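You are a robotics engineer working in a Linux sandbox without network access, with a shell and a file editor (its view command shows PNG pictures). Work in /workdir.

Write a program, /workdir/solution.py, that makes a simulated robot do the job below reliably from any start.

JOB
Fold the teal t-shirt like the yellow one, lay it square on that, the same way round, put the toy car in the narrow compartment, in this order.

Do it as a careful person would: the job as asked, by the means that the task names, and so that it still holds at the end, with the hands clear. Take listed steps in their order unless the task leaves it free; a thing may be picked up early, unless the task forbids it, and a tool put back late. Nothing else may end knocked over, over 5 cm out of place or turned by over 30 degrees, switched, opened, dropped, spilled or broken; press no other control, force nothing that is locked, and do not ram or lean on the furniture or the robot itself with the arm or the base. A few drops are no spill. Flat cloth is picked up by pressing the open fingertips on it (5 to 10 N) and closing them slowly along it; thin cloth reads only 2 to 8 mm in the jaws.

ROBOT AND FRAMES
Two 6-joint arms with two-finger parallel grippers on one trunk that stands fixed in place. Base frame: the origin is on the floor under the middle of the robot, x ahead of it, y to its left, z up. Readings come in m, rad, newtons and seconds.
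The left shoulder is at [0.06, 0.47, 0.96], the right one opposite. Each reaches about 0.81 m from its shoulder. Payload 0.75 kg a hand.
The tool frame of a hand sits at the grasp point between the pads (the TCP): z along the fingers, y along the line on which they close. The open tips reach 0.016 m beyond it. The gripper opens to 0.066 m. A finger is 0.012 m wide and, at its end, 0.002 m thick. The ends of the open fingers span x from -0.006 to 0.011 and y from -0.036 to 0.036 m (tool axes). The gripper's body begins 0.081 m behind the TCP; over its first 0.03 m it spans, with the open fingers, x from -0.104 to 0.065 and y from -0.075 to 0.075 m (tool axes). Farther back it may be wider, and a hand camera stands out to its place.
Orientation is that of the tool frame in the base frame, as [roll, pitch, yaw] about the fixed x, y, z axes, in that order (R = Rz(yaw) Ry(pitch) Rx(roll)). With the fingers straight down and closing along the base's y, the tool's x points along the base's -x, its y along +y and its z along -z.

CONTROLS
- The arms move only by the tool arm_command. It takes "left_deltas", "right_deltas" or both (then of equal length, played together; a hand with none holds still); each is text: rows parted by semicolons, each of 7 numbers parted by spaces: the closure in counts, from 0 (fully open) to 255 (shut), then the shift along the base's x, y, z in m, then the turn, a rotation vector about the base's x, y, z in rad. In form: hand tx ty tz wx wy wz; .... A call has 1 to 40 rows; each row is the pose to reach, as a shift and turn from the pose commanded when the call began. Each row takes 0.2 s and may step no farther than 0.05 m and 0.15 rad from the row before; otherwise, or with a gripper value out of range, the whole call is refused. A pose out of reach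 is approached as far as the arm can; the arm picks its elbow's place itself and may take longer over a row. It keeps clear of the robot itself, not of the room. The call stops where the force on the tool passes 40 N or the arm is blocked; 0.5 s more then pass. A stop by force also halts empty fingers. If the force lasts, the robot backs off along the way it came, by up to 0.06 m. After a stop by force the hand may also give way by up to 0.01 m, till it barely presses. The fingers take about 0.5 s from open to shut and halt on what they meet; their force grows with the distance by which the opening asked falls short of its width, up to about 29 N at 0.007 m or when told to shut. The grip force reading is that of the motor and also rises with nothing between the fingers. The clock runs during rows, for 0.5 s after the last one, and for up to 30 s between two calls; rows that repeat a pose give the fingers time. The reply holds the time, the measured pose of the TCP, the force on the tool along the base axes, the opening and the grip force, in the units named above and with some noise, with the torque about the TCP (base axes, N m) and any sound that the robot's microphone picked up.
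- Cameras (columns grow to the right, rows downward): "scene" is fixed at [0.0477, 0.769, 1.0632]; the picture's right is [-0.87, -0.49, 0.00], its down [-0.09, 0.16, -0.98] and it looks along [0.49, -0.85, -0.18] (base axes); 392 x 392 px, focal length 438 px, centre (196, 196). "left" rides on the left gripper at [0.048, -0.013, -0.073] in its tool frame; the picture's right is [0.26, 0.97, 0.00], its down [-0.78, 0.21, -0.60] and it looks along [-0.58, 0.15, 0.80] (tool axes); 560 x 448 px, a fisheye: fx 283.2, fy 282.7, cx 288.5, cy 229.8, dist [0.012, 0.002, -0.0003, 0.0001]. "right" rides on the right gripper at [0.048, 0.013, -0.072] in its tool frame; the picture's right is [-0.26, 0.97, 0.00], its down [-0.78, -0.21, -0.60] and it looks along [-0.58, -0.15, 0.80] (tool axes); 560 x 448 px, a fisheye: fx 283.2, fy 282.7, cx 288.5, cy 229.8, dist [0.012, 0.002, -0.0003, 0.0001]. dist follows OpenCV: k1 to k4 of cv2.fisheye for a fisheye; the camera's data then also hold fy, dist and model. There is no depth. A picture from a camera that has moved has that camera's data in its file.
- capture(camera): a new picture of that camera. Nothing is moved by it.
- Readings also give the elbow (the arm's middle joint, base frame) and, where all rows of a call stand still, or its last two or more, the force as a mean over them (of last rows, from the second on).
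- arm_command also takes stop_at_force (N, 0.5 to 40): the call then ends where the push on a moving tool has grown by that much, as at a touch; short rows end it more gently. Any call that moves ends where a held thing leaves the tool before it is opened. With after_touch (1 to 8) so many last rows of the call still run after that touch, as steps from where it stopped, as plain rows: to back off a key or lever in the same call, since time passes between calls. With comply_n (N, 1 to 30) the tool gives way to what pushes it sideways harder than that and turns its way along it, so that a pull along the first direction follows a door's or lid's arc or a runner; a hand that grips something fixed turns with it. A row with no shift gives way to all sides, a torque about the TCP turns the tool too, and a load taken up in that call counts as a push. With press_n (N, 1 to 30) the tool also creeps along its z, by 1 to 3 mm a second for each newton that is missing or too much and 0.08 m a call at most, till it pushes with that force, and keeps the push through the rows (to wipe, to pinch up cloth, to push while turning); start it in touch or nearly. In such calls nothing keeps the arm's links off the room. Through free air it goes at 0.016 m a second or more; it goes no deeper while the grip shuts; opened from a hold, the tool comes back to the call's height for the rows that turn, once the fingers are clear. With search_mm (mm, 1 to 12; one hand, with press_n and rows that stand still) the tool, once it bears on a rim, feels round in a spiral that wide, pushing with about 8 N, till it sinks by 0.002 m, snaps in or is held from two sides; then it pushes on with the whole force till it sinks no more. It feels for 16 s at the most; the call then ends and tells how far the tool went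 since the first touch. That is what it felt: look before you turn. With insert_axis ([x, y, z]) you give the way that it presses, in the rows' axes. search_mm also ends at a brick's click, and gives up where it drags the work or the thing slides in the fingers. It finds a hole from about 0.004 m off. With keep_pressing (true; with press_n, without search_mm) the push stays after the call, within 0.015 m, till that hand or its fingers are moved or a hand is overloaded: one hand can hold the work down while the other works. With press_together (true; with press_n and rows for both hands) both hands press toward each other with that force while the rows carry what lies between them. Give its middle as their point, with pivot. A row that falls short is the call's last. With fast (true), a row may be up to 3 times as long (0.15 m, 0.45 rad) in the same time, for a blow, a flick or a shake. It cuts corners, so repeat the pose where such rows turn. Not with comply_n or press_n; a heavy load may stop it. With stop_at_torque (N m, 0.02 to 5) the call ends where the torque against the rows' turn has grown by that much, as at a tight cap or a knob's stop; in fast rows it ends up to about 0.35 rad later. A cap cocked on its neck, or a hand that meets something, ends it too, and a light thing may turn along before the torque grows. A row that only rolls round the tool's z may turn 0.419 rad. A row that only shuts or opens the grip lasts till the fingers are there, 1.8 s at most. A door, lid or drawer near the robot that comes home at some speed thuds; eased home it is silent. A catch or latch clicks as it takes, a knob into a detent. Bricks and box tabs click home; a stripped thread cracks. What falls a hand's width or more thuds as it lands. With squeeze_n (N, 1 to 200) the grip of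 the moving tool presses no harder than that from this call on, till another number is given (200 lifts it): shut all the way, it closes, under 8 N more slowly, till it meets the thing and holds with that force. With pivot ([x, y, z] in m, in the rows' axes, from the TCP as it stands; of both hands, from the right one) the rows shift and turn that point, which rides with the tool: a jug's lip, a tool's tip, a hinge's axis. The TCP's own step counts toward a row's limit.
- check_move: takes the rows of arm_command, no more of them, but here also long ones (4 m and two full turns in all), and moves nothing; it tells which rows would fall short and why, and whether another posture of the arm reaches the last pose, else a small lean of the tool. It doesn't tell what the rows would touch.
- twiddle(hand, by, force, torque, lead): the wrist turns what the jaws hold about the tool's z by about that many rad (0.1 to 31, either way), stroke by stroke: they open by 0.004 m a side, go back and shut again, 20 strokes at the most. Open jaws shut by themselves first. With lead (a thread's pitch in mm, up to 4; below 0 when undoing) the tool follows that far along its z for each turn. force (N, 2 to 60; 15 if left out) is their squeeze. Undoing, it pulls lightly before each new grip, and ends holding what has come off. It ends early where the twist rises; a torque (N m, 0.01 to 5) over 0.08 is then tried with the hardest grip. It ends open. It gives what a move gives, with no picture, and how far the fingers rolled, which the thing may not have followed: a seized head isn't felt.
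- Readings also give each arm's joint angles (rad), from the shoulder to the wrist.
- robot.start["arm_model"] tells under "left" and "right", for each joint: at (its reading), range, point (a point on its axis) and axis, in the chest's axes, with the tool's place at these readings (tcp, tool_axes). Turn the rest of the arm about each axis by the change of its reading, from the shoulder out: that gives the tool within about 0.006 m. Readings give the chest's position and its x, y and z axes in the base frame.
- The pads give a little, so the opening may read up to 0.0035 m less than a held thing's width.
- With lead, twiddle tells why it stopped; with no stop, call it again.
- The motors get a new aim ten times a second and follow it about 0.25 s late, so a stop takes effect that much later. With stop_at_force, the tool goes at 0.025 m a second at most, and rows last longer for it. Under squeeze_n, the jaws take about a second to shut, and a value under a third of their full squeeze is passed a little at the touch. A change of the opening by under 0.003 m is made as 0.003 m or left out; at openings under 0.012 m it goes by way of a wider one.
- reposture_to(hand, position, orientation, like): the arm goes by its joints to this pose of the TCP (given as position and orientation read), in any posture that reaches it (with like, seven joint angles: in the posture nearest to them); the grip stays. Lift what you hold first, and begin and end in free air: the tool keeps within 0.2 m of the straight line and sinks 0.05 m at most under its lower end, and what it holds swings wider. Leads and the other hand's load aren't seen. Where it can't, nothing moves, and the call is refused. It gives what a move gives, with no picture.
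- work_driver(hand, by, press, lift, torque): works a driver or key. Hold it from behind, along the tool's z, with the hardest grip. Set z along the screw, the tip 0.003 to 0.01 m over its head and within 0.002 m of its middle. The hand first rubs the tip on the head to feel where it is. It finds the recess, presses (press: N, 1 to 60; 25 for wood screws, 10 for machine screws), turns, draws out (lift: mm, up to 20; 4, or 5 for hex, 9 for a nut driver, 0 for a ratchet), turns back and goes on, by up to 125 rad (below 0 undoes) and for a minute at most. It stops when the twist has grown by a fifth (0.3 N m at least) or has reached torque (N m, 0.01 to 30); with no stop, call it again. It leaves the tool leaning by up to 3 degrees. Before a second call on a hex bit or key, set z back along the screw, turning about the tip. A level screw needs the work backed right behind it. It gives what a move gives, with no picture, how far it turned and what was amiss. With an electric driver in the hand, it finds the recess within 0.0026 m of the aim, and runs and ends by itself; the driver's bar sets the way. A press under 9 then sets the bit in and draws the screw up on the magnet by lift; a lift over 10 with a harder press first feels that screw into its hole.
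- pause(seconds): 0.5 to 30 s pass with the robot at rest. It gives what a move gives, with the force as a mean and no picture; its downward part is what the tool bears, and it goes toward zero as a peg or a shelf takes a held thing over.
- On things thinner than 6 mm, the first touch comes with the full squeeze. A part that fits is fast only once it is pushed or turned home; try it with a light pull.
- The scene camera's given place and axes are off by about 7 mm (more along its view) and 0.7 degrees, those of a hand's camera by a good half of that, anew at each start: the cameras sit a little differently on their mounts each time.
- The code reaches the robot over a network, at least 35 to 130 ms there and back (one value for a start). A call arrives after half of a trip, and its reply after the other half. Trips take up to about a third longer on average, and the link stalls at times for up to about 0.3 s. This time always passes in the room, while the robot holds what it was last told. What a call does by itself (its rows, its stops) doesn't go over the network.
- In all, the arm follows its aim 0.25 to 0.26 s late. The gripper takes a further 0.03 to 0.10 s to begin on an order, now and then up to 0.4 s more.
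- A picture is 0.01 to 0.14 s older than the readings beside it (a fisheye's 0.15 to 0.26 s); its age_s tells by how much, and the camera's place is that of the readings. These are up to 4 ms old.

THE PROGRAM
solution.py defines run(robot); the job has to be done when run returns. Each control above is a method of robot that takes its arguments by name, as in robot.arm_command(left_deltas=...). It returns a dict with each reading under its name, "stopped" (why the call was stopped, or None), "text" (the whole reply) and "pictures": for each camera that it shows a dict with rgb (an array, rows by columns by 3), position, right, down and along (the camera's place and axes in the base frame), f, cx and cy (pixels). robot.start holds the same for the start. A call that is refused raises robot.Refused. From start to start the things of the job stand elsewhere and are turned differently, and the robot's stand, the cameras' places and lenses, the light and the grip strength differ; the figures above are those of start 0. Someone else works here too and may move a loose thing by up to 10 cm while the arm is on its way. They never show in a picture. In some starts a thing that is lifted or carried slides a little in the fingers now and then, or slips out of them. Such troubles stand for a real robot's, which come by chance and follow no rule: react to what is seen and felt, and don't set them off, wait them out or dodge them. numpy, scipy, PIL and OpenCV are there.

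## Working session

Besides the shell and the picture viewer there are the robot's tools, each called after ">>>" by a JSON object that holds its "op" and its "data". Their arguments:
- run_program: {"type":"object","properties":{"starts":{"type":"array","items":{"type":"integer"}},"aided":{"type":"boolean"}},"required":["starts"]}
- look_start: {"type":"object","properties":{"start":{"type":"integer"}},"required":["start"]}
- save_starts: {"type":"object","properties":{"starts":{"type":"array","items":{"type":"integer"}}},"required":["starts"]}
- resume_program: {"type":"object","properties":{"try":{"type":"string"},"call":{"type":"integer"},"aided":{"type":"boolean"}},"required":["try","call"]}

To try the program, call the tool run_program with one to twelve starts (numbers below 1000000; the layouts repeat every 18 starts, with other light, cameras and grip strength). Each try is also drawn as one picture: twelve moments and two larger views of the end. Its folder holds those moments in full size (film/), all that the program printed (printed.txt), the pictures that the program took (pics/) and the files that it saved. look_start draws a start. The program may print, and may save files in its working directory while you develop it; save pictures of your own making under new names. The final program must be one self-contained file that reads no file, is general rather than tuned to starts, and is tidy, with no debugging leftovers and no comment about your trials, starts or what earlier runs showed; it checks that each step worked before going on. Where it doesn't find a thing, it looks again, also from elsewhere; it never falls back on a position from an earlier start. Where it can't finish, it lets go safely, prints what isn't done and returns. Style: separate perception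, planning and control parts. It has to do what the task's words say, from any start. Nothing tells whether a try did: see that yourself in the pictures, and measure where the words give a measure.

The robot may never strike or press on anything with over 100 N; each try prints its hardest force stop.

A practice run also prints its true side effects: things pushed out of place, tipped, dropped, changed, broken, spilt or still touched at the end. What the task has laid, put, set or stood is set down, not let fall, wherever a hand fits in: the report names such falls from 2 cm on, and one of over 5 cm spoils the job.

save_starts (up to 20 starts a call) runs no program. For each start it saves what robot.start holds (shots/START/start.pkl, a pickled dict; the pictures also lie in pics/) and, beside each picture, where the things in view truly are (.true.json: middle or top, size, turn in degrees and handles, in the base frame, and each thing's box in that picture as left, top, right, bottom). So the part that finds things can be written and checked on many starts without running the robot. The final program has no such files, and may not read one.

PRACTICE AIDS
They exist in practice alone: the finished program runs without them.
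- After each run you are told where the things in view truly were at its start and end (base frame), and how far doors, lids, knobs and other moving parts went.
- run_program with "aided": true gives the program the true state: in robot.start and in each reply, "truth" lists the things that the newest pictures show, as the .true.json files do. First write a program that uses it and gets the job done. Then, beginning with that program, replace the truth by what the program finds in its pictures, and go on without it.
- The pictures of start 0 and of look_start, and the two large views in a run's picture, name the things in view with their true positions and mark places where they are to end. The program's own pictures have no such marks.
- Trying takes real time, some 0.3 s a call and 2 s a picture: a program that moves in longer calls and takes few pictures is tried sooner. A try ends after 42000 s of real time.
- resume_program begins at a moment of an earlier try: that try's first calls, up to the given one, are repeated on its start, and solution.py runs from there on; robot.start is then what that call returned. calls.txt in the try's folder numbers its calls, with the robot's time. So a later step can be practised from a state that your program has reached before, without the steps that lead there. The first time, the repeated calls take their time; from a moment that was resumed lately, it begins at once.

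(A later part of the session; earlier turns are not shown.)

```bash
cd /workdir; cat dev/steps2.py dev/steps3.py; echo ...; cat dev/steps4.py | head -120; cat dev/t_cal.py | head -30; ls runs/046_start0 runs/023_start0; head -30 runs/046_start0/calls.txt; cat runs/046_start0/printed.txt | head
```

```text
from steps import *
def scene(b): shot(b,'scene')
def shoulder_hold(b,w,var=0):
    L=b.arms['left']; V=see(b,(w.x0+0.15,w.y0+0.2),(-25,)); o=shirt_outline(V); lie=fit_pattern(o,OPEN_TOP); log('NOTE lie',lie)
    q=lie.pattern(o); s=0.105; top=q[abs(q[:,0]-s)<0.004,1].max(); log('NOTE shoulder edge',top)
    yaw=lie.angle if var==0 else lie.angle+rad(70)
    pinch_retry(b,lambda k:dict(left=pinching(L,lie.table((s,top-(0.018,0.012)[var]-0.005*k)),yaw)),opening=0.024)
    w.turn=-lie.angle
def curtain_lay(b,w,film=False):
    xf=max(w.x0+0.03,0.29); l,r=b.pose('left').tip,b.pose('right').tip; span=dist(l[:2],r[:2]); y0=w.y0+0.012; y1=y0+span; log('NOTE span',span)
    yl=yaw_of(b.aim['left']); yaws=(yl+w.turn,d(65)); xo=min(xf+0.44,0.795)
    def leg(xl,hl,xr,hr,sh=0): return ((xl,y0+sh+np.sqrt(span**2-(xl-xr)**2-(hl-hr)**2),hl),(xr,y0+sh,hr))
    both(b,[((l[0]-0.01,l[1],0.05,yl),(r[0]+0.005,r[1]+0.003,0.04)),((xf+0.2,y1-0.02,0.26,(yl+yaws[0])/2),(xf+0.08,y0,0.24)),leg(xo-0.16,0.375,xo-0.24,0.36)],yaws,0.035)
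    legs=[leg(xo,0.345,xo-0.10,0.32),leg(xf+0.36,0.29,xf+0.31,0.26),leg(xf+0.28,0.245,xf+0.255,0.21),leg(xf+0.15,0.14,xf+0.13,0.125),leg(xf+0.02,0.035,xf-0.005,0.045),leg(xf,0.018,xf-0.03,0.025)]
    if film:
        for k in ([0],[1],[2],[3],[4,5]): both(b,[legs[i] for i in k],yaws,0.032); scene(b)
    else: both(b,legs,yaws,0.032)
    R=b.arms['right']; b.move(step=0.02,right=[reaching(R,above((xf+x,y0),h),yaws[1]) for x,h in ((-0.015,0.045),(0.012,0.045),(0.03,0.03),(0.04,0.016))])
    release(b,list(HANDS),0.025)
def side_line(o,side):
    """the straight near (-1) or far (+1) edge of the shirt: point, direction (toward the collar)"""
    ys=np.linspace(o[:,1].min()+0.03,o[:,1].max()-0.06,20); P=np.array([(side*(side*o[abs(o[:,1]-y)<0.003,0]).max(),y) for y in ys])
    vx,vy,x,y=cv2.fitLine(np.float32(P),cv2.DIST_L1,0,0.001,0.001).ravel(); u=np.array([vx,vy],float)*np.sign(vy)
    log('NOTE edge',side,np.round((P-[x,y])@perp(u)*-1000).astype(int)); return np.array([x,y],float),u
def second_fold2(b,w,W=0.172,film=True):
    L,R=b.arms['left'],b.arms['right']; b.travel(right=PARK)
    V=see(b,(w.x0+0.15,w.y0+0.18)); o=shirt_outline(V); lie=fit_pattern(o,OPEN_SIDE); log('NOTE lie',lie)
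    e,u=side_line(o,-1); n=-perp(u)
    cr=corner_near(o,lie.table(HEM_CORNER)); far=o[o@n>(o@n).max()-0.004].mean(0); cl=corner_near(o,lie.table(SLEEVE_TIP)) or Corner(far,-n,0); log('NOTE corners',cr,cl)
    pr=lambda k:cr.place+(0.016+0.005*k)*cr.inward; pl=lambda k:cl.place+(0.012+0.005*k)*cl.inward
    yl=wrap(heading(cl.inward)+np.pi); yr=heading(cr.inward)-np.pi/2
    pinch_retry(b,lambda k:dict(left=pinching(L,pl(k),yl),right=pinching(R,pr(k),yr)),opening=0.024)
    P=[b.pose(h).tip[:2] for h in HANDS]; F=[max((p-e)@n-W-x,0.033) for p,x in zip(P,(0.032,0))]; log('NOTE flaps',F)
    f=F[0]; K=[(0.97,0.025,0.015),(0.55,0.48*f+0.025,0.03),(0.05,0.95*f+0.015,0.04),(-0.3,0.9*f+0.012,0.04),(-0.7,0.55*f+0.012,0.03),(-0.92,0.035,0.022),(-1.0,0.02,0.016)]
    both(b,[tuple(tuple(p-n*f*(1-k))+(h,) for p,f,h in zip(P,F,H)) for k,*H in K],(yl,yr),0.025)
    release(b,list(HANDS),0.025); b.travel(right=PARK)

def hem_fold(b,w,peak=0.085):
    L=b.arms['left']; V=see(b,(w.x0+0.09,w.y0+0.18))
    o=shirt_outline(V); k=block_around(o,0).facing(np.pi/2); log('NOTE strip',k); u=along(k.yaw); q=k.local(o)
    lo=q[q[:,0]<q[:,0].min()+0.03]; c=(lo[:,1].min()+lo[:,1].max())/2
    hem=k.centre+u*q[abs(q[:,1]-c)<0.015,0].min()+perp(u)*c; end=k.centre+u*(q[:,0].max()-0.04)
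    yaw=k.yaw-np.pi
    pinch_retry(b,lambda j:dict(left=pinching(L,hem+(0.011+0.004*j)*u,yaw)),opening=0.024); p=b.pose('left').tip[:2]
    way=[(0.0,0.03),(0.15,0.09),(0.42,0.175),(0.58,0.175),(0.85,0.085),(1,0.025)]; P=[reaching(L,above(p+(end-p)*k,h),yaw) for k,h in way]
    b.move(step=0.025,left=P[:4]); scene(b); b.move(step=0.025,left=P[4:])
    release(b,['left'],0.024)
def packet_of(b,w):
    V=see(b,(w.x0+0.09,w.y0+0.25),height=0.4); o=shirt_outline(V,0.012); k=block_around(o,0).facing(np.pi/2); log('NOTE packet',k); w.packet=k
    u=along(k.yaw); q=k.local(o); near=q[q[:,0]<q[:,0].min()+0.04]; m=(near[:,1].min()+near[:,1].max())/2
    return k,k.centre+u*q[abs(q[:,1]-m)<0.02,0].min()+perp(u)*m
def crease_grasp(b,w):
    L,R=b.arms['left'],b.arms['right']; lean=rad(45)
    for _ in range(3):
        k,c=packet_of(b,w); a=k.yaw+np.clip(wrap(R.bearing(c)-k.yaw),-rad(15),rad(15)); u=along(a); G=tool_axes(a-np.pi/2,lean,a); U=np.append(u,0)
        low=-(np.cos(lean)*U+np.sin(lean)*UP)
        def at(s,h,op,shift=0): return Pose(above(c+u*s-along(k.yaw)*shift,h)-low*op/2,G)
        shift=next(x for x in np.arange(0,0.2,0.01) if R.margin(at(0.015,0,0.066,x))>0.04); log('NOTE shift',shift)
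        if shift==0: break
        p=c+0.04*along(k.yaw); slide(b,'left',p,p-along(k.yaw)*(shift+0.02),k.yaw-np.pi,0,force=4,z=0.008)
    b.travel(opening=0.066,left=Pose(np.array([0.33,0.42,1.05]),tool_axes(0)),right=at(-0.04,0.06,0.066))
    b.move(step=0.015,right=[at(-0.02,0.02,0.066),at(-0.015,-0.001,0.066),at(0.015,-0.001,0.066)]); scene(b)
    ops=[0.055,0.044,0.033,0.022,0.011,0,0,0]; b.play({'right':[at(0.015+0.003*i,0.0,op) for i,op in enumerate(ops[1:]+[0])]},{'right':ops})
    log('PINCH crease',b.width['right'],b.pose('right').tip); b.holding['right']=b.width['right']>EMPTY_WIDTH
    t=b.aim['right'].tip; yaw=a-np.pi/2
    b.move(step=0.03,right=[reaching(R,t+U*0.02+UP*0.06,yaw,a,rad(40)),reaching(R,t+UP*0.22-U*0.02,yaw,a,rad(30))]); scene(b)
def lay_on_pile(b,w):
    R=b.arms['right']; P=w.pile.facing(0); f=along(P.yaw); c=P.centre+0.007*f; top=P.top-TABLE_Z; yaw=P.yaw+np.pi/2
    def at(s,h,least): return reaching(R,above(c+f*s,top+h),yaw,P.yaw,rad(least))
    out=next(s for s in np.arange(0.11,0,-0.005) if R.margin(Pose(above(c+f*s,top+0.19),tool_axes(yaw,rad(70),P.yaw)))>0.08); log('NOTE out',out)
    b.move(step=0.03,right=[at(-0.15,0.24,15)]); scene(b)
    b.move(step=0.03,right=[Pose(above(c+f*out,top+0.195),tool_axes(yaw,rad(70),P.yaw))]); scene(b)
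    b.move(step=0.02,right=[Pose(above(c+f*(out-0.035),top+0.135),tool_axes(yaw,rad(56),P.yaw))]); scene(b)
    b.move(step=0.02,right=[Pose(above(c-f*0.02,top+0.075),tool_axes(yaw,rad(46),P.yaw)),at(-0.078,0.025,40)]); scene(b)
    b.set_opening(['right'],0.025); b.move(step=0.015,right=[at(-0.11,0.04,40),at(-0.12,0.12,30)])
    see(b,c,(0,25),0.3,'right'); scene(b)

def collar_fold(b,w,var=0,peak=0.115):
    L=b.arms['left']; V=see(b,(w.x0+0.09,w.y0+0.18))
    o=shirt_outline(V); k=block_around(o,0).facing(np.pi/2); log('NOTE strip',k); u=along(k.yaw); q=k.local(o)
    def end(sign):
        e=q[sign*q[:,0]>(sign*q[:,0]).max()-0.03]; c=(e[:,1].min()+e[:,1].max())/2
        return k.centre+u*sign*(sign*q[abs(q[:,1]-c)<0.012,0]).max()+perp(u)*c
    n,hem=end(1),end(-1); u=unit(n-hem); log('NOTE ends',n,hem)
    ins=(0.009,0.017)[var]; yaw=heading(u)-(np.pi,np.pi/2)[var]
    pinch_retry(b,lambda j:dict(left=pinching(L,n-(ins+0.004*j)*u,yaw)),opening=0.024); p=b.pose('left').tip[:2]
    e=hem+ins*u; way=[(0.0,0.03),(0.13,0.075),(0.35,peak-0.015),(0.55,peak),(0.72,peak-0.005),(0.9,0.05),(1,0.027)]; P=[reaching(L,above(p+(e-p)*k,h),yaw) for k,h in way]
    b.move(step=0.025,left=P[:4]); scene(b); b.move(step=0.025,left=P[4:])
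    release(b,['left'],0.024)
def middle_grasp(b,w,back=0.07,opening=0.05):
    L,R=b.arms['left'],b.arms['right']
    for _ in range(3):
        V=see(b,(w.x0+0.09,w.y0+0.08),(-25,),height=0.4); o=shirt_outline(V,0.012); k=block_around(o,0).facing(-np.pi/2); log('NOTE packet',k); w.packet=k
        u=along(k.yaw); c=k.centre-u*(k.size[0]/2-back); yaw=k.yaw+np.pi/2
        shift=next(x for x in np.arange(0,0.2,0.01) if R.margin(Pose(above(c+u*x,0),tool_axes(yaw,rad(10))))>0.12); log('NOTE shift',shift)
        if shift==0: break
        p=k.centre; slide(b,'left',p,p+u*(shift+0.01),k.yaw,0,force=4,z=0.008)
    b.travel(left=Pose(np.array([0.33,0.42,1.05]),tool_axes(0)))
    pinchp(b,opening=opening,lift=0,right=pinching(R,c,yaw,0.005)); scene(b)
    G=b.aim['right']; w.lean=np.arccos(-G.R[2,2]); w.back=back
    b.move(step=0.02,right=[Pose(G.tip+UP*0.05,G.R),reaching(R,G.tip+UP*0.2,yaw)]); scene(b)
def lay_middle(b,w):
    R=b.arms['right']; P=w.pile.facing(0); f=along(P.yaw); c=P.centre+0.005*f; top=P.top-TABLE_Z; yaw=P.yaw+np.pi/2; end=w.back-w.packet.size[0]/2
    def at(s,h,least=0): return reaching(R,above(c+f*s,top+h),yaw,P.yaw,rad(least))
    out=next(s for s in np.arange(0.1,-0.1,-0.005) if R.margin(Pose(above(c+f*s,top+0.14),tool_axes(yaw,rad(66),P.yaw)))>0.13); log('NOTE out',out)
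    b.move(step=0.03,right=[at(-0.13,0.17,15),Pose(above(c+f*out,top+0.145),tool_axes(yaw,rad(66),P.yaw))]); scene(b)
    b.move(step=0.02,right=[Pose(above(c+f*(end+0.03),top+0.08),tool_axes(yaw,rad(52),P.yaw))]); scene(b)
    b.move(step=0.02,right=[at(end-0.012,0.045),at(end,0.02)]); scene(b)
    G=b.aim['right']; b.set_opening(['right'],0.04,2); b.move(step=0.015,right=[Pose(G.tip+UP*0.03-G.R[:,2]*0.02,G.R),at(end-0.04,0.12,30)])
    see(b,c+0.05*f,(0,),0.3,'right'); scene(b)
from steps2 import *
def strip_of(b,w,y=0.18,height=0.45,yaws=(-25,20)):
    V=see(b,(w.x0+0.09,y),yaws,height); o=shirt_outline(V,0.008); k=block_around(o,0).facing(np.pi/2); log('NOTE strip',k); return o,k
def end_points(o,k,sign,inset,side):
    """pinch points (far, near) at one end"""
    q=k.local(o); q[:,0]*=sign; P=[]
    band=q[(q[:,0]>q[:,0].max()-0.06)&(q[:,0]<q[:,0].max()-0.025)]
    for s in (band[:,1].min()+side,band[:,1].max()-side):
        e=q[abs(q[:,1]-s)<0.005,0].max(); P.append(k.centre+along(k.yaw)*sign*(e-inset)+perp(along(k.yaw))*s)
    return P
def leaning(arm,tip,yaw,least,toward=None): return reaching(arm,tip,yaw,yaw if toward is None else toward,rad(least))
def pinch_at(arm,place,yaw,least,height=0):
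    R=leaning(arm,above(place,height-0.012),yaw,least).R
    return Pose(above(place,height)+0.006*np.clip(R[2,0]/0.15,-1,1)*R[:,0],R)
def hem_fold2(b,w,yend=0.125,film=True):
    L,R=b.arms['left'],b.arms['right']; o,k=strip_of(b,w); u=along(k.yaw); Y=(k.yaw-rad(160),k.yaw-rad(20))
    P=lambda j:end_points(o,k,-1,0.016+0.004*j,0.022); log('NOTE hem points',P(0),'collar',end_points(o,k,1,0,0.022))
    pinch_retry(b,lambda j:{h:pinch_at(b.arms[h],p,y,30) for h,p,y in zip(HANDS,P(j),Y)},opening=0.024)
    p=[b.pose(h).tip[:2] for h in HANDS]; T=yend-p[1][1]
    legs=[(0,0.03),(0,0.215),(0.3*T,0.2),(0.6*T,0.14),(0.88*T,0.06),(T,0.03)]
    def go(legs):
        W={h:[reaching(b.arms[h],above(q+u*s,z),y,(y+b.arms[h].bearing(q+u*s))/2,rad(30)) for s,z in legs] for h,q,y in zip(HANDS,p,Y)}
        log('NOTE margins',{h:[round(b.arms[h].margin(x),2) for x in W[h]] for h in W}); b.move(step=0.025,**W)
    go(legs[:2]); scene(b); view(b,'left'); view(b,'right',False); go(legs[2:4]); scene(b); go(legs[4:]); scene(b)
    release(b,list(HANDS),0.024); b.travel(right=PARK)
def roll_test(b,w,side=0.012,opening=0.045,force=7,inset=0.02):
    L,R=b.arms['left'],b.arms['right']; o,k=strip_of(b,w,yaws=(-25,)); u=along(k.yaw); Y=(k.yaw-rad(180),k.yaw)
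    q=k.local(o); e=q[abs(q[:,1])<0.05,0].min(); band=q[abs(q[:,0]-e-inset)<0.006]
    P=[k.centre+u*(e+inset)+perp(u)*s for s in (band[:,1].min()+side,band[:,1].max()-side)]; log('NOTE points',P)
    pinchp(b,opening=opening,force=force,lift=0,**{h:pinch_at(b.arms[h],p,y,20) for h,p,y in zip(HANDS,P,Y)})
    view(b,'left',False); view(b,'right',False)
    b.holding={h:False for h in HANDS}
    p=[b.pose(h).tip[:2] for h in HANDS]
    def go(legs):
        W={h:[reaching(b.arms[h],above(q+u*s,z),y,y,rad(20)) for s,z in legs] for h,q,y in zip(HANDS,p,Y)}
        log('NOTE margins',{h:[round(b.arms[h].margin(x),2) for x in W[h]] for h in W}); b.move(step=0.025,**W)
    go([(0,0.03),(0.03,0.15)]); scene(b); view(b,'left'); view(b,'right',False); log('NOTE widths',b.width,b.grip_force)
def roll_points(o,k,sign,inset,side):
    u=along(k.yaw)*sign; q=k.local(o)*[sign,1]; band=q[(q[:,0]>q[:,0].max()-0.07)&(q[:,0]<q[:,0].max()-0.03)]; P=[]
    for s,g in ((band[:,1].min(),1),(band[:,1].max(),-1)):
        e=q[abs(q[:,1]-s-g*0.022)<0.004,0].max()-inset; edge=(g*(g*q[abs(q[:,0]-e)<0.006,1]).min())
        P.append(k.centre+u*e+perp(along(k.yaw))*(edge+g*side))
    return P
def hem_fold3(b,w,opening=0.036,side=0.010,inset=0.016,back=0.06,top=0.21,T=None):
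    L,R=b.arms['left'],b.arms['right']; o,k=strip_of(b,w,yaws=(-25,)); u=along(k.yaw); Y=(k.yaw-rad(180),k.yaw)
    P=roll_points(o,k,-1,inset,side); log('NOTE points',P,'collar',roll_points(o,k,1,0,0))
    pinchp(b,opening=opening,lift=0,**{h:pinch_at(b.arms[h],p,y,20) for h,p,y in zip(HANDS,P,Y)})
    p=[x+g*perp(u)*0.003 for x,g in zip(P,(-1,1))]
    def go(legs):
        W={h:[reaching(b.arms[h],above(q+u*s,z),y,(y+b.arms[h].bearing(q+u*s))/2,rad(20)) for s,z in legs] for h,q,y in zip(HANDS,p,Y)}
        log('NOTE margins',{h:[round(b.arms[h].margin(x),2) for x in W[h]] for h in W}); b.move(step=0.025,**W)
    go([(0,0.03),(-back*0.5,0.13),(-back,top)]); scene(b); v=view(b,'left'); c=teal(SHOTS[-1])['neck']
    T=(np.array(c[:2])-p[1])@u-0.018; log('NOTE T',T,b.width)
    go([(0.1*T,top),(0.35*T,top-0.025),(0.65*T,0.125)]); scene(b); go([(0.9*T,0.06),(T,0.028)]); scene(b)
    release(b,list(HANDS),0.03); b.travel(right=PARK)
def roll_points(o,k,sign,inset,side):
    u=along(k.yaw)*sign; q=k.local(o)*[sign,1]; band=q[(q[:,0]>q[:,0].max()-0.07)&(q[:,0]<q[:,0].max()-0.03)]; P=[]
    for s,g in ((band[:,1].min(),1),(band[:,1].max(),-1)):
        e=q[abs(q[:,1]-s-g*0.03)<0.008,0].max()-inset; edge=(g*(g*q[abs(q[:,0]-e+0.004)<0.008,1]).min())
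        P.append(k.centre+u*e+perp(along(k.yaw))*(edge+g*side))
    return P
def pinch_at(arm,place,yaw,least,height=0):
    toward=yaw if np.cos(yaw-arm.bearing(place))>0 else yaw+np.pi
    R=reaching(arm,above(place,height-0.012),yaw,toward,rad(least)).R
    return Pose(above(place,height)+0.006*np.clip(R[2,0]/0.15,-1,1)*R[:,0],R)
def hem_fold4(b,w,opening=0.044,side=0.014,inset=0.018,back=0.06,top=0.21):
    L,R=b.arms['left'],b.arms['right']; o,k=strip_of(b,w); u=along(k.yaw); Y=(k.yaw,k.yaw-np.pi)
    P=roll_points(o,k,-1,inset,side); log('NOTE points',P,'collar',roll_points(o,k,1,0,0))
    pinch_retry(b,lambda j:{h:pinch_at(b.arms[h],p,y,20) for h,p,y in zip(HANDS,roll_points(o,k,-1,inset+0.003*j,side+0.004*j),Y)},opening=opening)
    p=[x+g*perp(u)*0.004 for x,g in zip(P,(-1,1))]
    def go(legs):
        W={h:[reaching(b.arms[h],above(q+u*s,z),y-g*rad(t),(k.yaw-np.pi*(g>0)+b.arms[h].bearing(q+u*s))/2,rad(ln)) for s,z,t,ln in legs] for h,q,y,g in zip(HANDS,p,Y,(1,-1))}
        log('NOTE margins',{h:[round(b.arms[h].margin(x),2) for x in W[h]] for h in W}); b.move(step=0.025,turn=0.13,**W)
    go([(0,0.03,0,20),(-back*0.5,0.13,20,30),(-back,top,60,40)]); scene(b); c=teal(SHOTS[-1])['neck']
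    T=(np.array(c[:2])-p[1])@u-0.018; log('NOTE T',T,b.width)
    go([(0.1*T,top,110,40),(0.35*T,top-0.025,150,35),(0.65*T,0.125,175,30)]); scene(b); go([(0.9*T,0.06,180,25),(T,0.028,180,25)]); scene(b)
    release(b,list(HANDS),0.03); b.travel(right=PARK)
def press_path(b,h,path,force=4,z=0.005,opening=0.066,step=0.02):
    """path: (xy,yaw) list"""
    a=b.arms[h]; P=[pinch_at(a,xy,y,0) for xy,y in path]; log('NOTE press margins',[round(a.margin(p),2) for p in P])
    dn=[Pose(p.tip+UP*(z-press_depth(b,h,p.tip,force)),p.R) for p in P]
    b.travel(opening=opening,**{h:Pose(P[0].tip+UP*0.07,P[0].R)}); b.move(step=0.015,**{h:dn[0]})
    b.move(step=step,turn=0.07,**{h:dn[1:]}); b.move(**{h:Pose(P[-1].tip+UP*0.07,P[-1].R)})
def turn_strip(b,w,s=0.15,yc=0.09):
    o,k=strip_of(b,w); u=along(k.yaw); p=k.centre+u*(s-k.size[0]/2); x=w.x0+0.005+k.size[0]-s; y0=k.yaw-np.pi
    press_path(b,'left',[(p,y0),((p[0]+0.6*(x-p[0]),0.11),y0*0.75),((x-0.01,0.11),y0*0.4),((x,yc),0)])
    V=see(b,(w.x0+0.19,yc)); return V
def strip_x(b,w,x=0.19,y=0.09,height=0.5,yaws=(-25,20)):
    V=see(b,(w.x0+x-0.03,y),yaws,height); o=shirt_outline(V,0.008); k=block_around(o,0); k=k.facing(0); log('NOTE strip',k); return o,k
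def turn_rest(b,w,s=0.15,yc=0.09):
    o,k=strip_x(b,w); u=along(k.yaw); p=k.centre-u*(s-k.size[0]/2); x=w.x0+0.005+k.size[0]-s; t=-k.yaw; lag=rad(25)*np.sign(t); y1=rad(-10)
    press_path(b,'left',[(p,y1-t-lag),((x,yc),y1),((x,yc),y1-lag*0.8)])
def scoop(b,G,lean=40,depth=0.022,opening=0.045,h0=0.0005):
    """G: hand -> (edge point, inward heading, yaw)"""
    lean=rad(lean)
    def at(h,s,z,op):
        e,a,yaw=G[h]; R=tool_axes(yaw,lean,a); low=R[:,1]*-np.sign(R[2,1])
        return Pose(above(e+along(a)*s,z)-low*op/2,R)
    log('NOTE scoop margins',[round(b.arms[h].margin(at(h,depth,0,opening)),2) for h in G])
    b.travel(opening=opening,**{h:at(h,-0.03,0.06,opening) for h in G})
    b.move(step=0.015,**{h:[at(h,-0.018,0.015,opening),at(h,-0.014,h0,opening)] for h in G})
    b.move(step=0.01,**{h:at(h,depth,h0,opening) for h in G}); scene(b)
    ops=list(np.linspace(opening,0,6)[1:])+[0,0]; b.play({h:[at(h,depth,h0+0.001*i,op) for i,op in enumerate(ops[1:]+[0])] for h in G},{h:ops for h in G})
    for h in G: log('PINCH scoop',h,b.width[h],b.pose(h).tip); b.holding[h]=b.width[h]>EMPTY_WIDTH
    for i,h in enumerate(G): view(b,h,i==0)
def collar_flip(b,w,inset=0.014,top=0.2):
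    o,k=strip_x(b,w); u=along(k.yaw); P=roll_points(o,k,-1,inset,0)[::-1]; log('NOTE points',P)
    A=(k.yaw-np.pi/2,k.yaw+np.pi/2); Y=(k.yaw-np.pi,k.yaw+np.pi)
    scoop(b,{h:(p,a,y) for h,p,a,y in zip(HANDS,P,A,Y)})
    p=[q+along(a)*0.008 for q,a in zip(P,A)]
    def go(legs):
        W={h:[reaching(b.arms[h],above(q+u*s,z),y+g*rad(t),a+g*rad(sw),rad(40)) for s,z,t,sw in legs] for h,q,y,a,g in zip(HANDS,p,Y,A,(1,-1))}
        log('NOTE margins',{h:[round(b.arms[h].margin(x),2) for x in W[h]] for h in W}); b.move(step=0.025,turn=0.13,**W)
    go([(0,0.03,0,0),(-0.02,0.12,40,0),(-0.04,top,75,0)]); scene(b); c=np.mean(teal(SHOTS[-1])['own_corners'][:2],0)
    T=(c[:2]-p[1])@u-0.025; log('NOTE T',T,b.width)
    go([(0.1*T,top,110,0),(0.35*T,top-0.025,140,0),(0.65*T,0.125,165,10)]); scene(b); go([(0.9*T,0.06,180,15),(T,0.025,180,15)]); scene(b)
    b.set_opening(list(HANDS),0.025); b.move(step=0.015,**{h:[Pose(b.aim[h].tip-b.aim[h].R[:,2]*0.04,b.aim[h].R),Pose(b.aim[h].tip-b.aim[h].R[:,2]*0.05+UP*0.08,b.aim[h].R)] for h in HANDS}); b.travel(right=PARK)
def swing_strip(b,w,s=0.085,arm=0.205,pull=0.075,end=-8):
    o,k=strip_of(b,w); u=along(k.yaw); p=k.centre+u*(s-k.size[0]/2); pivot=p+u*arm; a0=k.yaw-np.pi; path=[]
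    for t in np.linspace(0,1,9):
        a=a0+(rad(end)-a0)*t
        if 0<t<0.4: pivot=pivot+along(a)*pull/3
        path.append((pivot+along(a)*arm,a))
    log('NOTE swing',path[-1]); press_path(b,'left',path)
def collar_flip(b,w,inset=0.05,top=0.18,lean=40):
    o,k=strip_x(b,w,y=0.13); u=along(k.yaw); P=side_points(o,k,inset-k.size[0]/2); log('NOTE points',P)
    A=(k.yaw-np.pi/2,k.yaw+np.pi/2); Y=(k.yaw,k.yaw)
    scoop(b,{h:(p,a,y) for h,p,a,y in zip(HANDS,P,A,Y)})
    p=[q+along(a)*0.012 for q,a in zip(P,A)]; side=np.array([0,-0.02])
    def pose(h,tip,yaw,a,g):
        opts=[Pose(tip,tool_axes(yaw,rad(ln),a+g*rad(sw))) for sw in range(0,50,5) for ln in (lean,lean+5,lean+10)]
        return max(opts,key=lambda P:min(b.arms[h].margin(P),0.1))
    def go(legs):
        W={h:[pose(h,above(q+u*s+side*(z>0.031 or s>0),z),y+g*rad(t)*m,a,g) for s,z,t in legs] for h,q,y,a,g,m in zip(HANDS,p,Y,A,(1,-1),(0.94,0.8))}
        log('NOTE margins',{h:[round(b.arms[h].margin(x),2) for x in W[h]] for h in W}); b.move(step=0.025,turn=0.13,**W)
    go([(0,0.03,0),(-0.025,0.12,40),(-0.05,top,75)]); scene(b); c=np.mean(teal(SHOTS[-1])['own_corners'][:2],0)
    T=(c[:2]-p[1])@u-inset+0.005; log('NOTE T',T,b.width)
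    go([(0.1*T,top,110),(0.35*T,top-0.025,140),(0.65*T,0.125,165)]); scene(b); go([(0.9*T,0.06,180),(T,0.025,180)]); scene(b)
    b.set_opening(list(HANDS),0.025); b.move(step=0.015,**{h:[Pose(b.aim[h].tip-b.aim[h].R[:,2]*0.04,b.aim[h].R),Pose(b.aim[h].tip-b.aim[h].R[:,2]*0.05+UP*0.08,b.aim[h].R)] for h in HANDS}); b.travel(right=PARK)
def side_points(o,k,s):
    """left and right edge of a strip lying along x, at s from its middle"""
    q=k.local(o); band=q[abs(q[:,0]-s)<0.005,1]
    return [k.centre+along(k.yaw)*s+perp(along(k.yaw))*e for e in (band.max(),band.min())]
def scoop(b,G,lean=40,depth=0.022,opening=0.045,look=True):
    """G: hand -> (edge point, inward heading, yaw)"""
    lean=rad(lean); z0={h:0 for h in G}
    def at(h,s,z,op):
        e,a,yaw=G[h]; R=tool_axes(yaw,lean,a); low=R[:,1]*-np.sign(R[2,1])
        return Pose(above(e+along(a)*s,z+z0[h])-low*op/2,R)
    log('NOTE scoop margins',[round(b.arms[h].margin(at(h,depth,0,opening)),2) for h in G])
    b.travel(opening=opening,**{h:at(h,-0.03,0.06,opening) for h in G})
    b.move(step=0.015,**{h:[at(h,-0.016,0.012,opening),at(h,-0.014,-0.005,opening)] for h in G})
    z0={h:b.pose(h).tip[2]-at(h,0,0,opening).tip[2] for h in G}; log('NOTE table',z0)
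    b.move(step=0.01,**{h:[at(h,-0.014,0.001,opening),at(h,depth,0.003,opening)] for h in G})
    if look: scene(b)
    ops=list(np.linspace(opening,0,6)[1:])+[0,0]; b.play({h:[at(h,depth,0.003+0.0007*i,op) for i,op in enumerate(ops[1:]+[0])] for h in G},{h:ops for h in G})
    for h in G: log('PINCH scoop',h,b.width[h],b.pose(h).tip); b.holding[h]=b.width[h]>EMPTY_WIDTH
    if look:
        for i,h in enumerate(G): view(b,h,i==0)
def collar_flip(b,w,inset=0.05,top=0.07,lean=40,back=0.125):
    o,k=strip_x(b,w,y=0.13,yaws=(-25,)); u=along(k.yaw); P=side_points(o,k,inset-k.size[0]/2); log('NOTE points',P)
    A=(k.yaw-np.pi/2,k.yaw+np.pi/2); Y=(k.yaw,k.yaw)
    scoop(b,{h:(p,a,y) for h,p,a,y in zip(HANDS,P,A,Y)},look=False)
    p=[q+along(a)*0.018 for q,a in zip(P,A)]; side=np.array([0,-0.02])
    def pose(h,tip,yaw,a,g):
        opts=[Pose(tip,tool_axes(yaw,rad(ln),a+g*rad(sw))) for sw in range(0,50,5) for ln in (lean,lean+5,lean+10)]
        return max(opts,key=lambda P:min(b.arms[h].margin(P),0.1))
    def go(legs):
        W={h:[pose(h,above(q+u*s+side*(s!=0),z),y+g*rad(t)*m,a,g) for s,z,t in legs] for h,q,y,a,g,m in zip(HANDS,p,Y,A,(1,-1),(0.94,0.8))}
        log('NOTE margins',{h:[round(b.arms[h].margin(x),2) for x in W[h]] for h in W}); b.move(step=0.025,turn=0.13,**W)
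    go([(0,0.02,0),(0.015-back,0.025,0),(-back,top-0.01,50),(0.01-back,top,100)]); scene(b); c=np.mean(teal(SHOTS[-1])['own_corners'][:2],0)
    T=(c[:2]-p[1])@u-inset+0.005; log('NOTE T',T,b.width)
    go([(0.05-back,top,150),(0.11-back,top,180)]); scene(b); go([(T-0.07,top-0.01,180)]); scene(b); go([(T-0.02,0.045,180),(T,0.025,180)]); scene(b)
    view(b,'left',False); view(b,'right',False)
    b.set_opening(list(HANDS),0.04,3); scene(b); view(b,'left',False); view(b,'right',False)
    b.move(step=0.015,**{h:[Pose(b.aim[h].tip-b.aim[h].R[:,2]*0.04,b.aim[h].R),Pose(b.aim[h].tip-b.aim[h].R[:,2]*0.05+UP*0.08,b.aim[h].R)] for h in HANDS}); scene(b); b.travel(right=PARK)
...
from steps3 import *
def things(rec,*names):
    for t in rec['truth'] or []:
        if any(n in t['name'] for n in names): log('NOTE truth',t['name'],t.get('centre'),t.get('yaw'),t.get('size'),t.get('tilt'),t.get('corners'),t.get('top_z'))
def move_car(b,car,place,yaw_to=None):
    R=b.arms['right']; yaw=min((car.yaw,wrap(car.yaw+np.pi)),key=lambda y:abs(wrap(y-rad(20))))
    P=Pose(above(car.centre,0.008),tool_axes(yaw))
    b.travel(opening=0.066,right=Pose(P.tip+UP*0.1,P.R)); b.move(step=0.02,right=P); b.set_opening(['right'],SHUT,3); log('NOTE car width',b.width)
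    Q=Pose(above(place,0.008),tool_axes(yaw if yaw_to is None else yaw_to))
    b.move(right=[Pose(P.tip+UP*0.1,P.R),Pose(Q.tip+UP*0.1,Q.R),Q]); release(b,['right'],0.066,0.12)
def box_at(box,s,t): return box.centre+along(box.yaw)*s+perp(along(box.yaw))*t
def side_pose(arm,tip,yaw,a,lean=40):
    g=np.sign(wrap(arm.bearing(tip)-a))
    opts=[Pose(tip,tool_axes(yaw,rad(ln),a+g*rad(sw))) for sw in range(0,50,5) for ln in (lean,lean+5,lean+10)]
    return max(opts,key=lambda P:min(arm.margin(P),0.1))
def low_flip(b,w,inset=0.085,top=0.07,inward=0.008,side=0.015):
    o,k=strip_x(b,w,y=0.13); u=along(k.yaw); P=side_points(o,k,inset-k.size[0]/2); log('NOTE points',P)
    A=(k.yaw-np.pi/2,k.yaw+np.pi/2); Y=(k.yaw,k.yaw)
    scoop(b,{h:(p,a,y) for h,p,a,y in zip(HANDS,P,A,Y)},look=False)
    p=[q+along(a)*inward for q,a in zip(P,A)]; hem=k.centre+u*k.size[0]/2; back=hem[0]-max(w.x0+0.2,0.51)-0.04
    def go(legs):
        W={h:[side_pose(b.arms[h],above(q+u*s+perp(u)*side*(s!=0),z),y+g*rad(t)*m,a) for s,z,t in legs] for h,q,y,a,g,m in zip(HANDS,p,Y,A,(1,-1),(0.94,0.8))}
        log('NOTE margins',{h:[round(b.arms[h].margin(x),2) for x in W[h]] for h in W}); b.move(step=0.025,turn=0.13,**W)
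    go([(0,0.02,0),(0.015-back,0.025,0),(-back,top-0.01,50),(0.01-back,top,100)]); scene(b); c=np.mean(teal(SHOTS[-1])['own_corners'][:2],0)
    T=(c[:2]-np.mean(p,0))@u-inset+0.01; log('NOTE T',T,back,b.width)
    go([(0.05-back,top,150),(0.11-back,top-0.005,180),(T-0.02,0.05,180),(T,0.028,180)]); scene(b)
    b.set_opening(list(HANDS),0.04,3)
    b.move(step=0.015,**{h:[Pose(b.aim[h].tip-b.aim[h].R[:,2]*0.04,b.aim[h].R),Pose(b.aim[h].tip-b.aim[h].R[:,2]*0.05+UP*0.08,b.aim[h].R)] for h in HANDS}); scene(b); b.travel(right=PARK)
def packet_x(b,w):
    V=see(b,(w.x0+0.12,0.17),(-25,20),0.35); o=shirt_outline(V,0.012); k=block_around(o,0).facing(0); log('NOTE packet',k); return o,k
def moved(block,old,new):
    q=old.local(block.centre); return block._replace(centre=box_at(new,*q),yaw=block.yaw+new.yaw-old.yaw)
def scoop_pose(e,a,yaw,lean,s,z,op):
    R=tool_axes(yaw,rad(lean),a); low=R[:,1]*-np.sign(R[2,1]); return Pose(above(e+along(a)*s,z)-low*op/2,R)
def plan_box(b,w,k,P,hold,lean):
    L,R=b.arms['left'],b.arms['right']; best=None; pile=w.pile
    hand=[scoop_pose(P[1],k.yaw+np.pi/2,k.yaw,lean,s,0,0.066) for s in (-0.016,0.02)]
    for yaw in rad(np.arange(0,46,5)):
        for x in np.arange(w.x0+0.11,0.66,0.01):
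            for y in np.arange(-0.25,0.0,0.01):
                box=w.box._replace(centre=np.array([x,y]),yaw=yaw); c=moved(pile,w.box,box).centre+along(yaw)*hold; n=perp(along(yaw))
                reach=min(0.725-L.radius(c+0.08*n),0.725-R.radius(c-0.08*n))
                room=min([min(box.distance(p.tip+HAND_HULL@p.R.T)[(p.tip+HAND_HULL@p.R.T)[:,2]<box.top+0.01],default=1) for p in hand]+[box.distance(k.corners()).min()-0.02,k.distance(box.corners()).min()-0.02])
                s=min(reach,room-0.01,box_at(box,-0.156,0)[0]-0.27)-0.01*yaw
                if best is None or s>best[0]: best=(s,box,reach,room)
    log('NOTE plan',best); return best[1]
def move_box(b,old,new,via=None):
    R=b.arms['right']
    def at(box,z): return reaching(R,above(box_at(box,-box.size[0]/2,0),z),box.yaw+np.pi/2)
    b.travel(opening=0.03,right=at(old,0.13)); b.move(step=0.015,right=at(old,0.045)); b.set_opening(['right'],SHUT,3); log('NOTE wall',b.width)
    b.move(step=0.02,turn=0.06,right=at(new,0.045)); release(b,['right'],0.03,0.1)
def carry(b,w,hold=-0.01,lean=40):
    o,k=packet_x(b,w); P=side_points(o,k,hold); box=plan_box(b,w,k,P,hold,lean)
    move_car(b,w.car,(w.x0+0.04,-0.43),0); move_box(b,w.box,box); pile=moved(w.pile,w.box,box); w.moved=box
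    A=(k.yaw-np.pi/2,k.yaw+np.pi/2); b.travel(right=Pose(above(P[1]+[0,-0.05],0.2),tool_axes(k.yaw,rad(lean),A[1])))
    scoop(b,{h:(p,a,k.yaw) for h,p,a in zip(HANDS,P,A)},lean,0.024,0.064); mark(b,'scooped')
    half=dist(*P)/2-0.012
    def go(legs):
        W={h:[side_pose(b.arms[h],above(c+g*half*perp(along(y)),z),y,y-g*np.pi/2) for c,y,z in legs] for h,g in zip(HANDS,(1,-1))}
        log('NOTE margins',{h:[round(b.arms[h].margin(x),2) for x in W[h]] for h in W}); b.move(step=0.02,turn=0.08,**W)
    c0=np.mean(P,0); y1=box.yaw; c1=pile.centre+along(y1)*(hold+0.005)
    go([(c0,k.yaw,0.05),(c0,k.yaw,0.17)]); scene(b); go([(c1,y1,0.17)]); scene(b); go([(c1,y1,0.11)]); scene(b); go([(c1,y1,0.07)]); scene(b)
    b.set_opening(list(HANDS),0.035,3)
    b.move(step=0.015,**{h:[Pose(b.aim[h].tip-b.aim[h].R[:,2]*0.04,b.aim[h].R),Pose(b.aim[h].tip-b.aim[h].R[:,2]*0.05+UP*0.08,b.aim[h].R)] for h in HANDS}); scene(b)
    b.travel(left=Pose(np.array([0.33,0.42,1.05]),tool_axes(0))); see(b,pile.centre,(np.degrees(y1),),0.38,'right'); things(SHOTS[-1],'yellow','box','teal')
from h import *
from layouts import LAY
DEBUG={}
import h; h.DEBUG=DEBUG
def survey(s):
    L=pickle.load(open(glob.glob(f'/workdir/runs/01[34]_start{s}/log.pkl')[0],'rb'))
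    arms={h:Arm(MODEL[h],np.array([0,0,0.96])) for h in HANDS}
    return L,arms,[View(r['pic'],arms[r['side']],Pose(*r['read'][r['side']])) for r in L]
if __name__=='__main__':
  os.makedirs('/workdir/cal',exist_ok=True)
  for s in (map(int,sys.argv[1].split(',')) if len(sys.argv)>1 else range(18)):
    L,arms,V=survey(s); t=time.time(); T=calibrate(V,[arms[h] for h in HANDS]); D=DEBUG
    print(s,f'{time.time()-t:.1f}s',((np.array(T)-[LAY[s][0],LAY[s][0],LAY[s][1]])*1000).round(1),*[np.degrees(arms[h].errors[:6]).round(1) for h in HANDS])
    pickle.dump(({h:arms[h].errors for h in HANDS},tuple(T)),open(f'/workdir/cal/{s}.pkl','wb'))
runs/023_start0:
calls.txt
film
film.png
log.pkl
log.txt
pics
printed.txt
solution.py
states.pkl
survey.pkl

runs/046_start0:
calls.txt
film
film.png
log.pkl
log.txt
pics
printed.txt
solution.py
states.pkl
1 1.0 s reposture_to
2 2.3 s reposture_to
3 4.5 s arm_command
4 5.5 s pause
5 5.6 s capture
6 7.2 s arm_command
7 8.2 s pause
8 8.3 s capture
9 10.7 s arm_command
10 12.2 s pause
11 12.3 s capture
12 15.5 s arm_command
13 17.0 s pause
14 17.0 s capture
15 19.6 s arm_command
16 21.2 s arm_command
```

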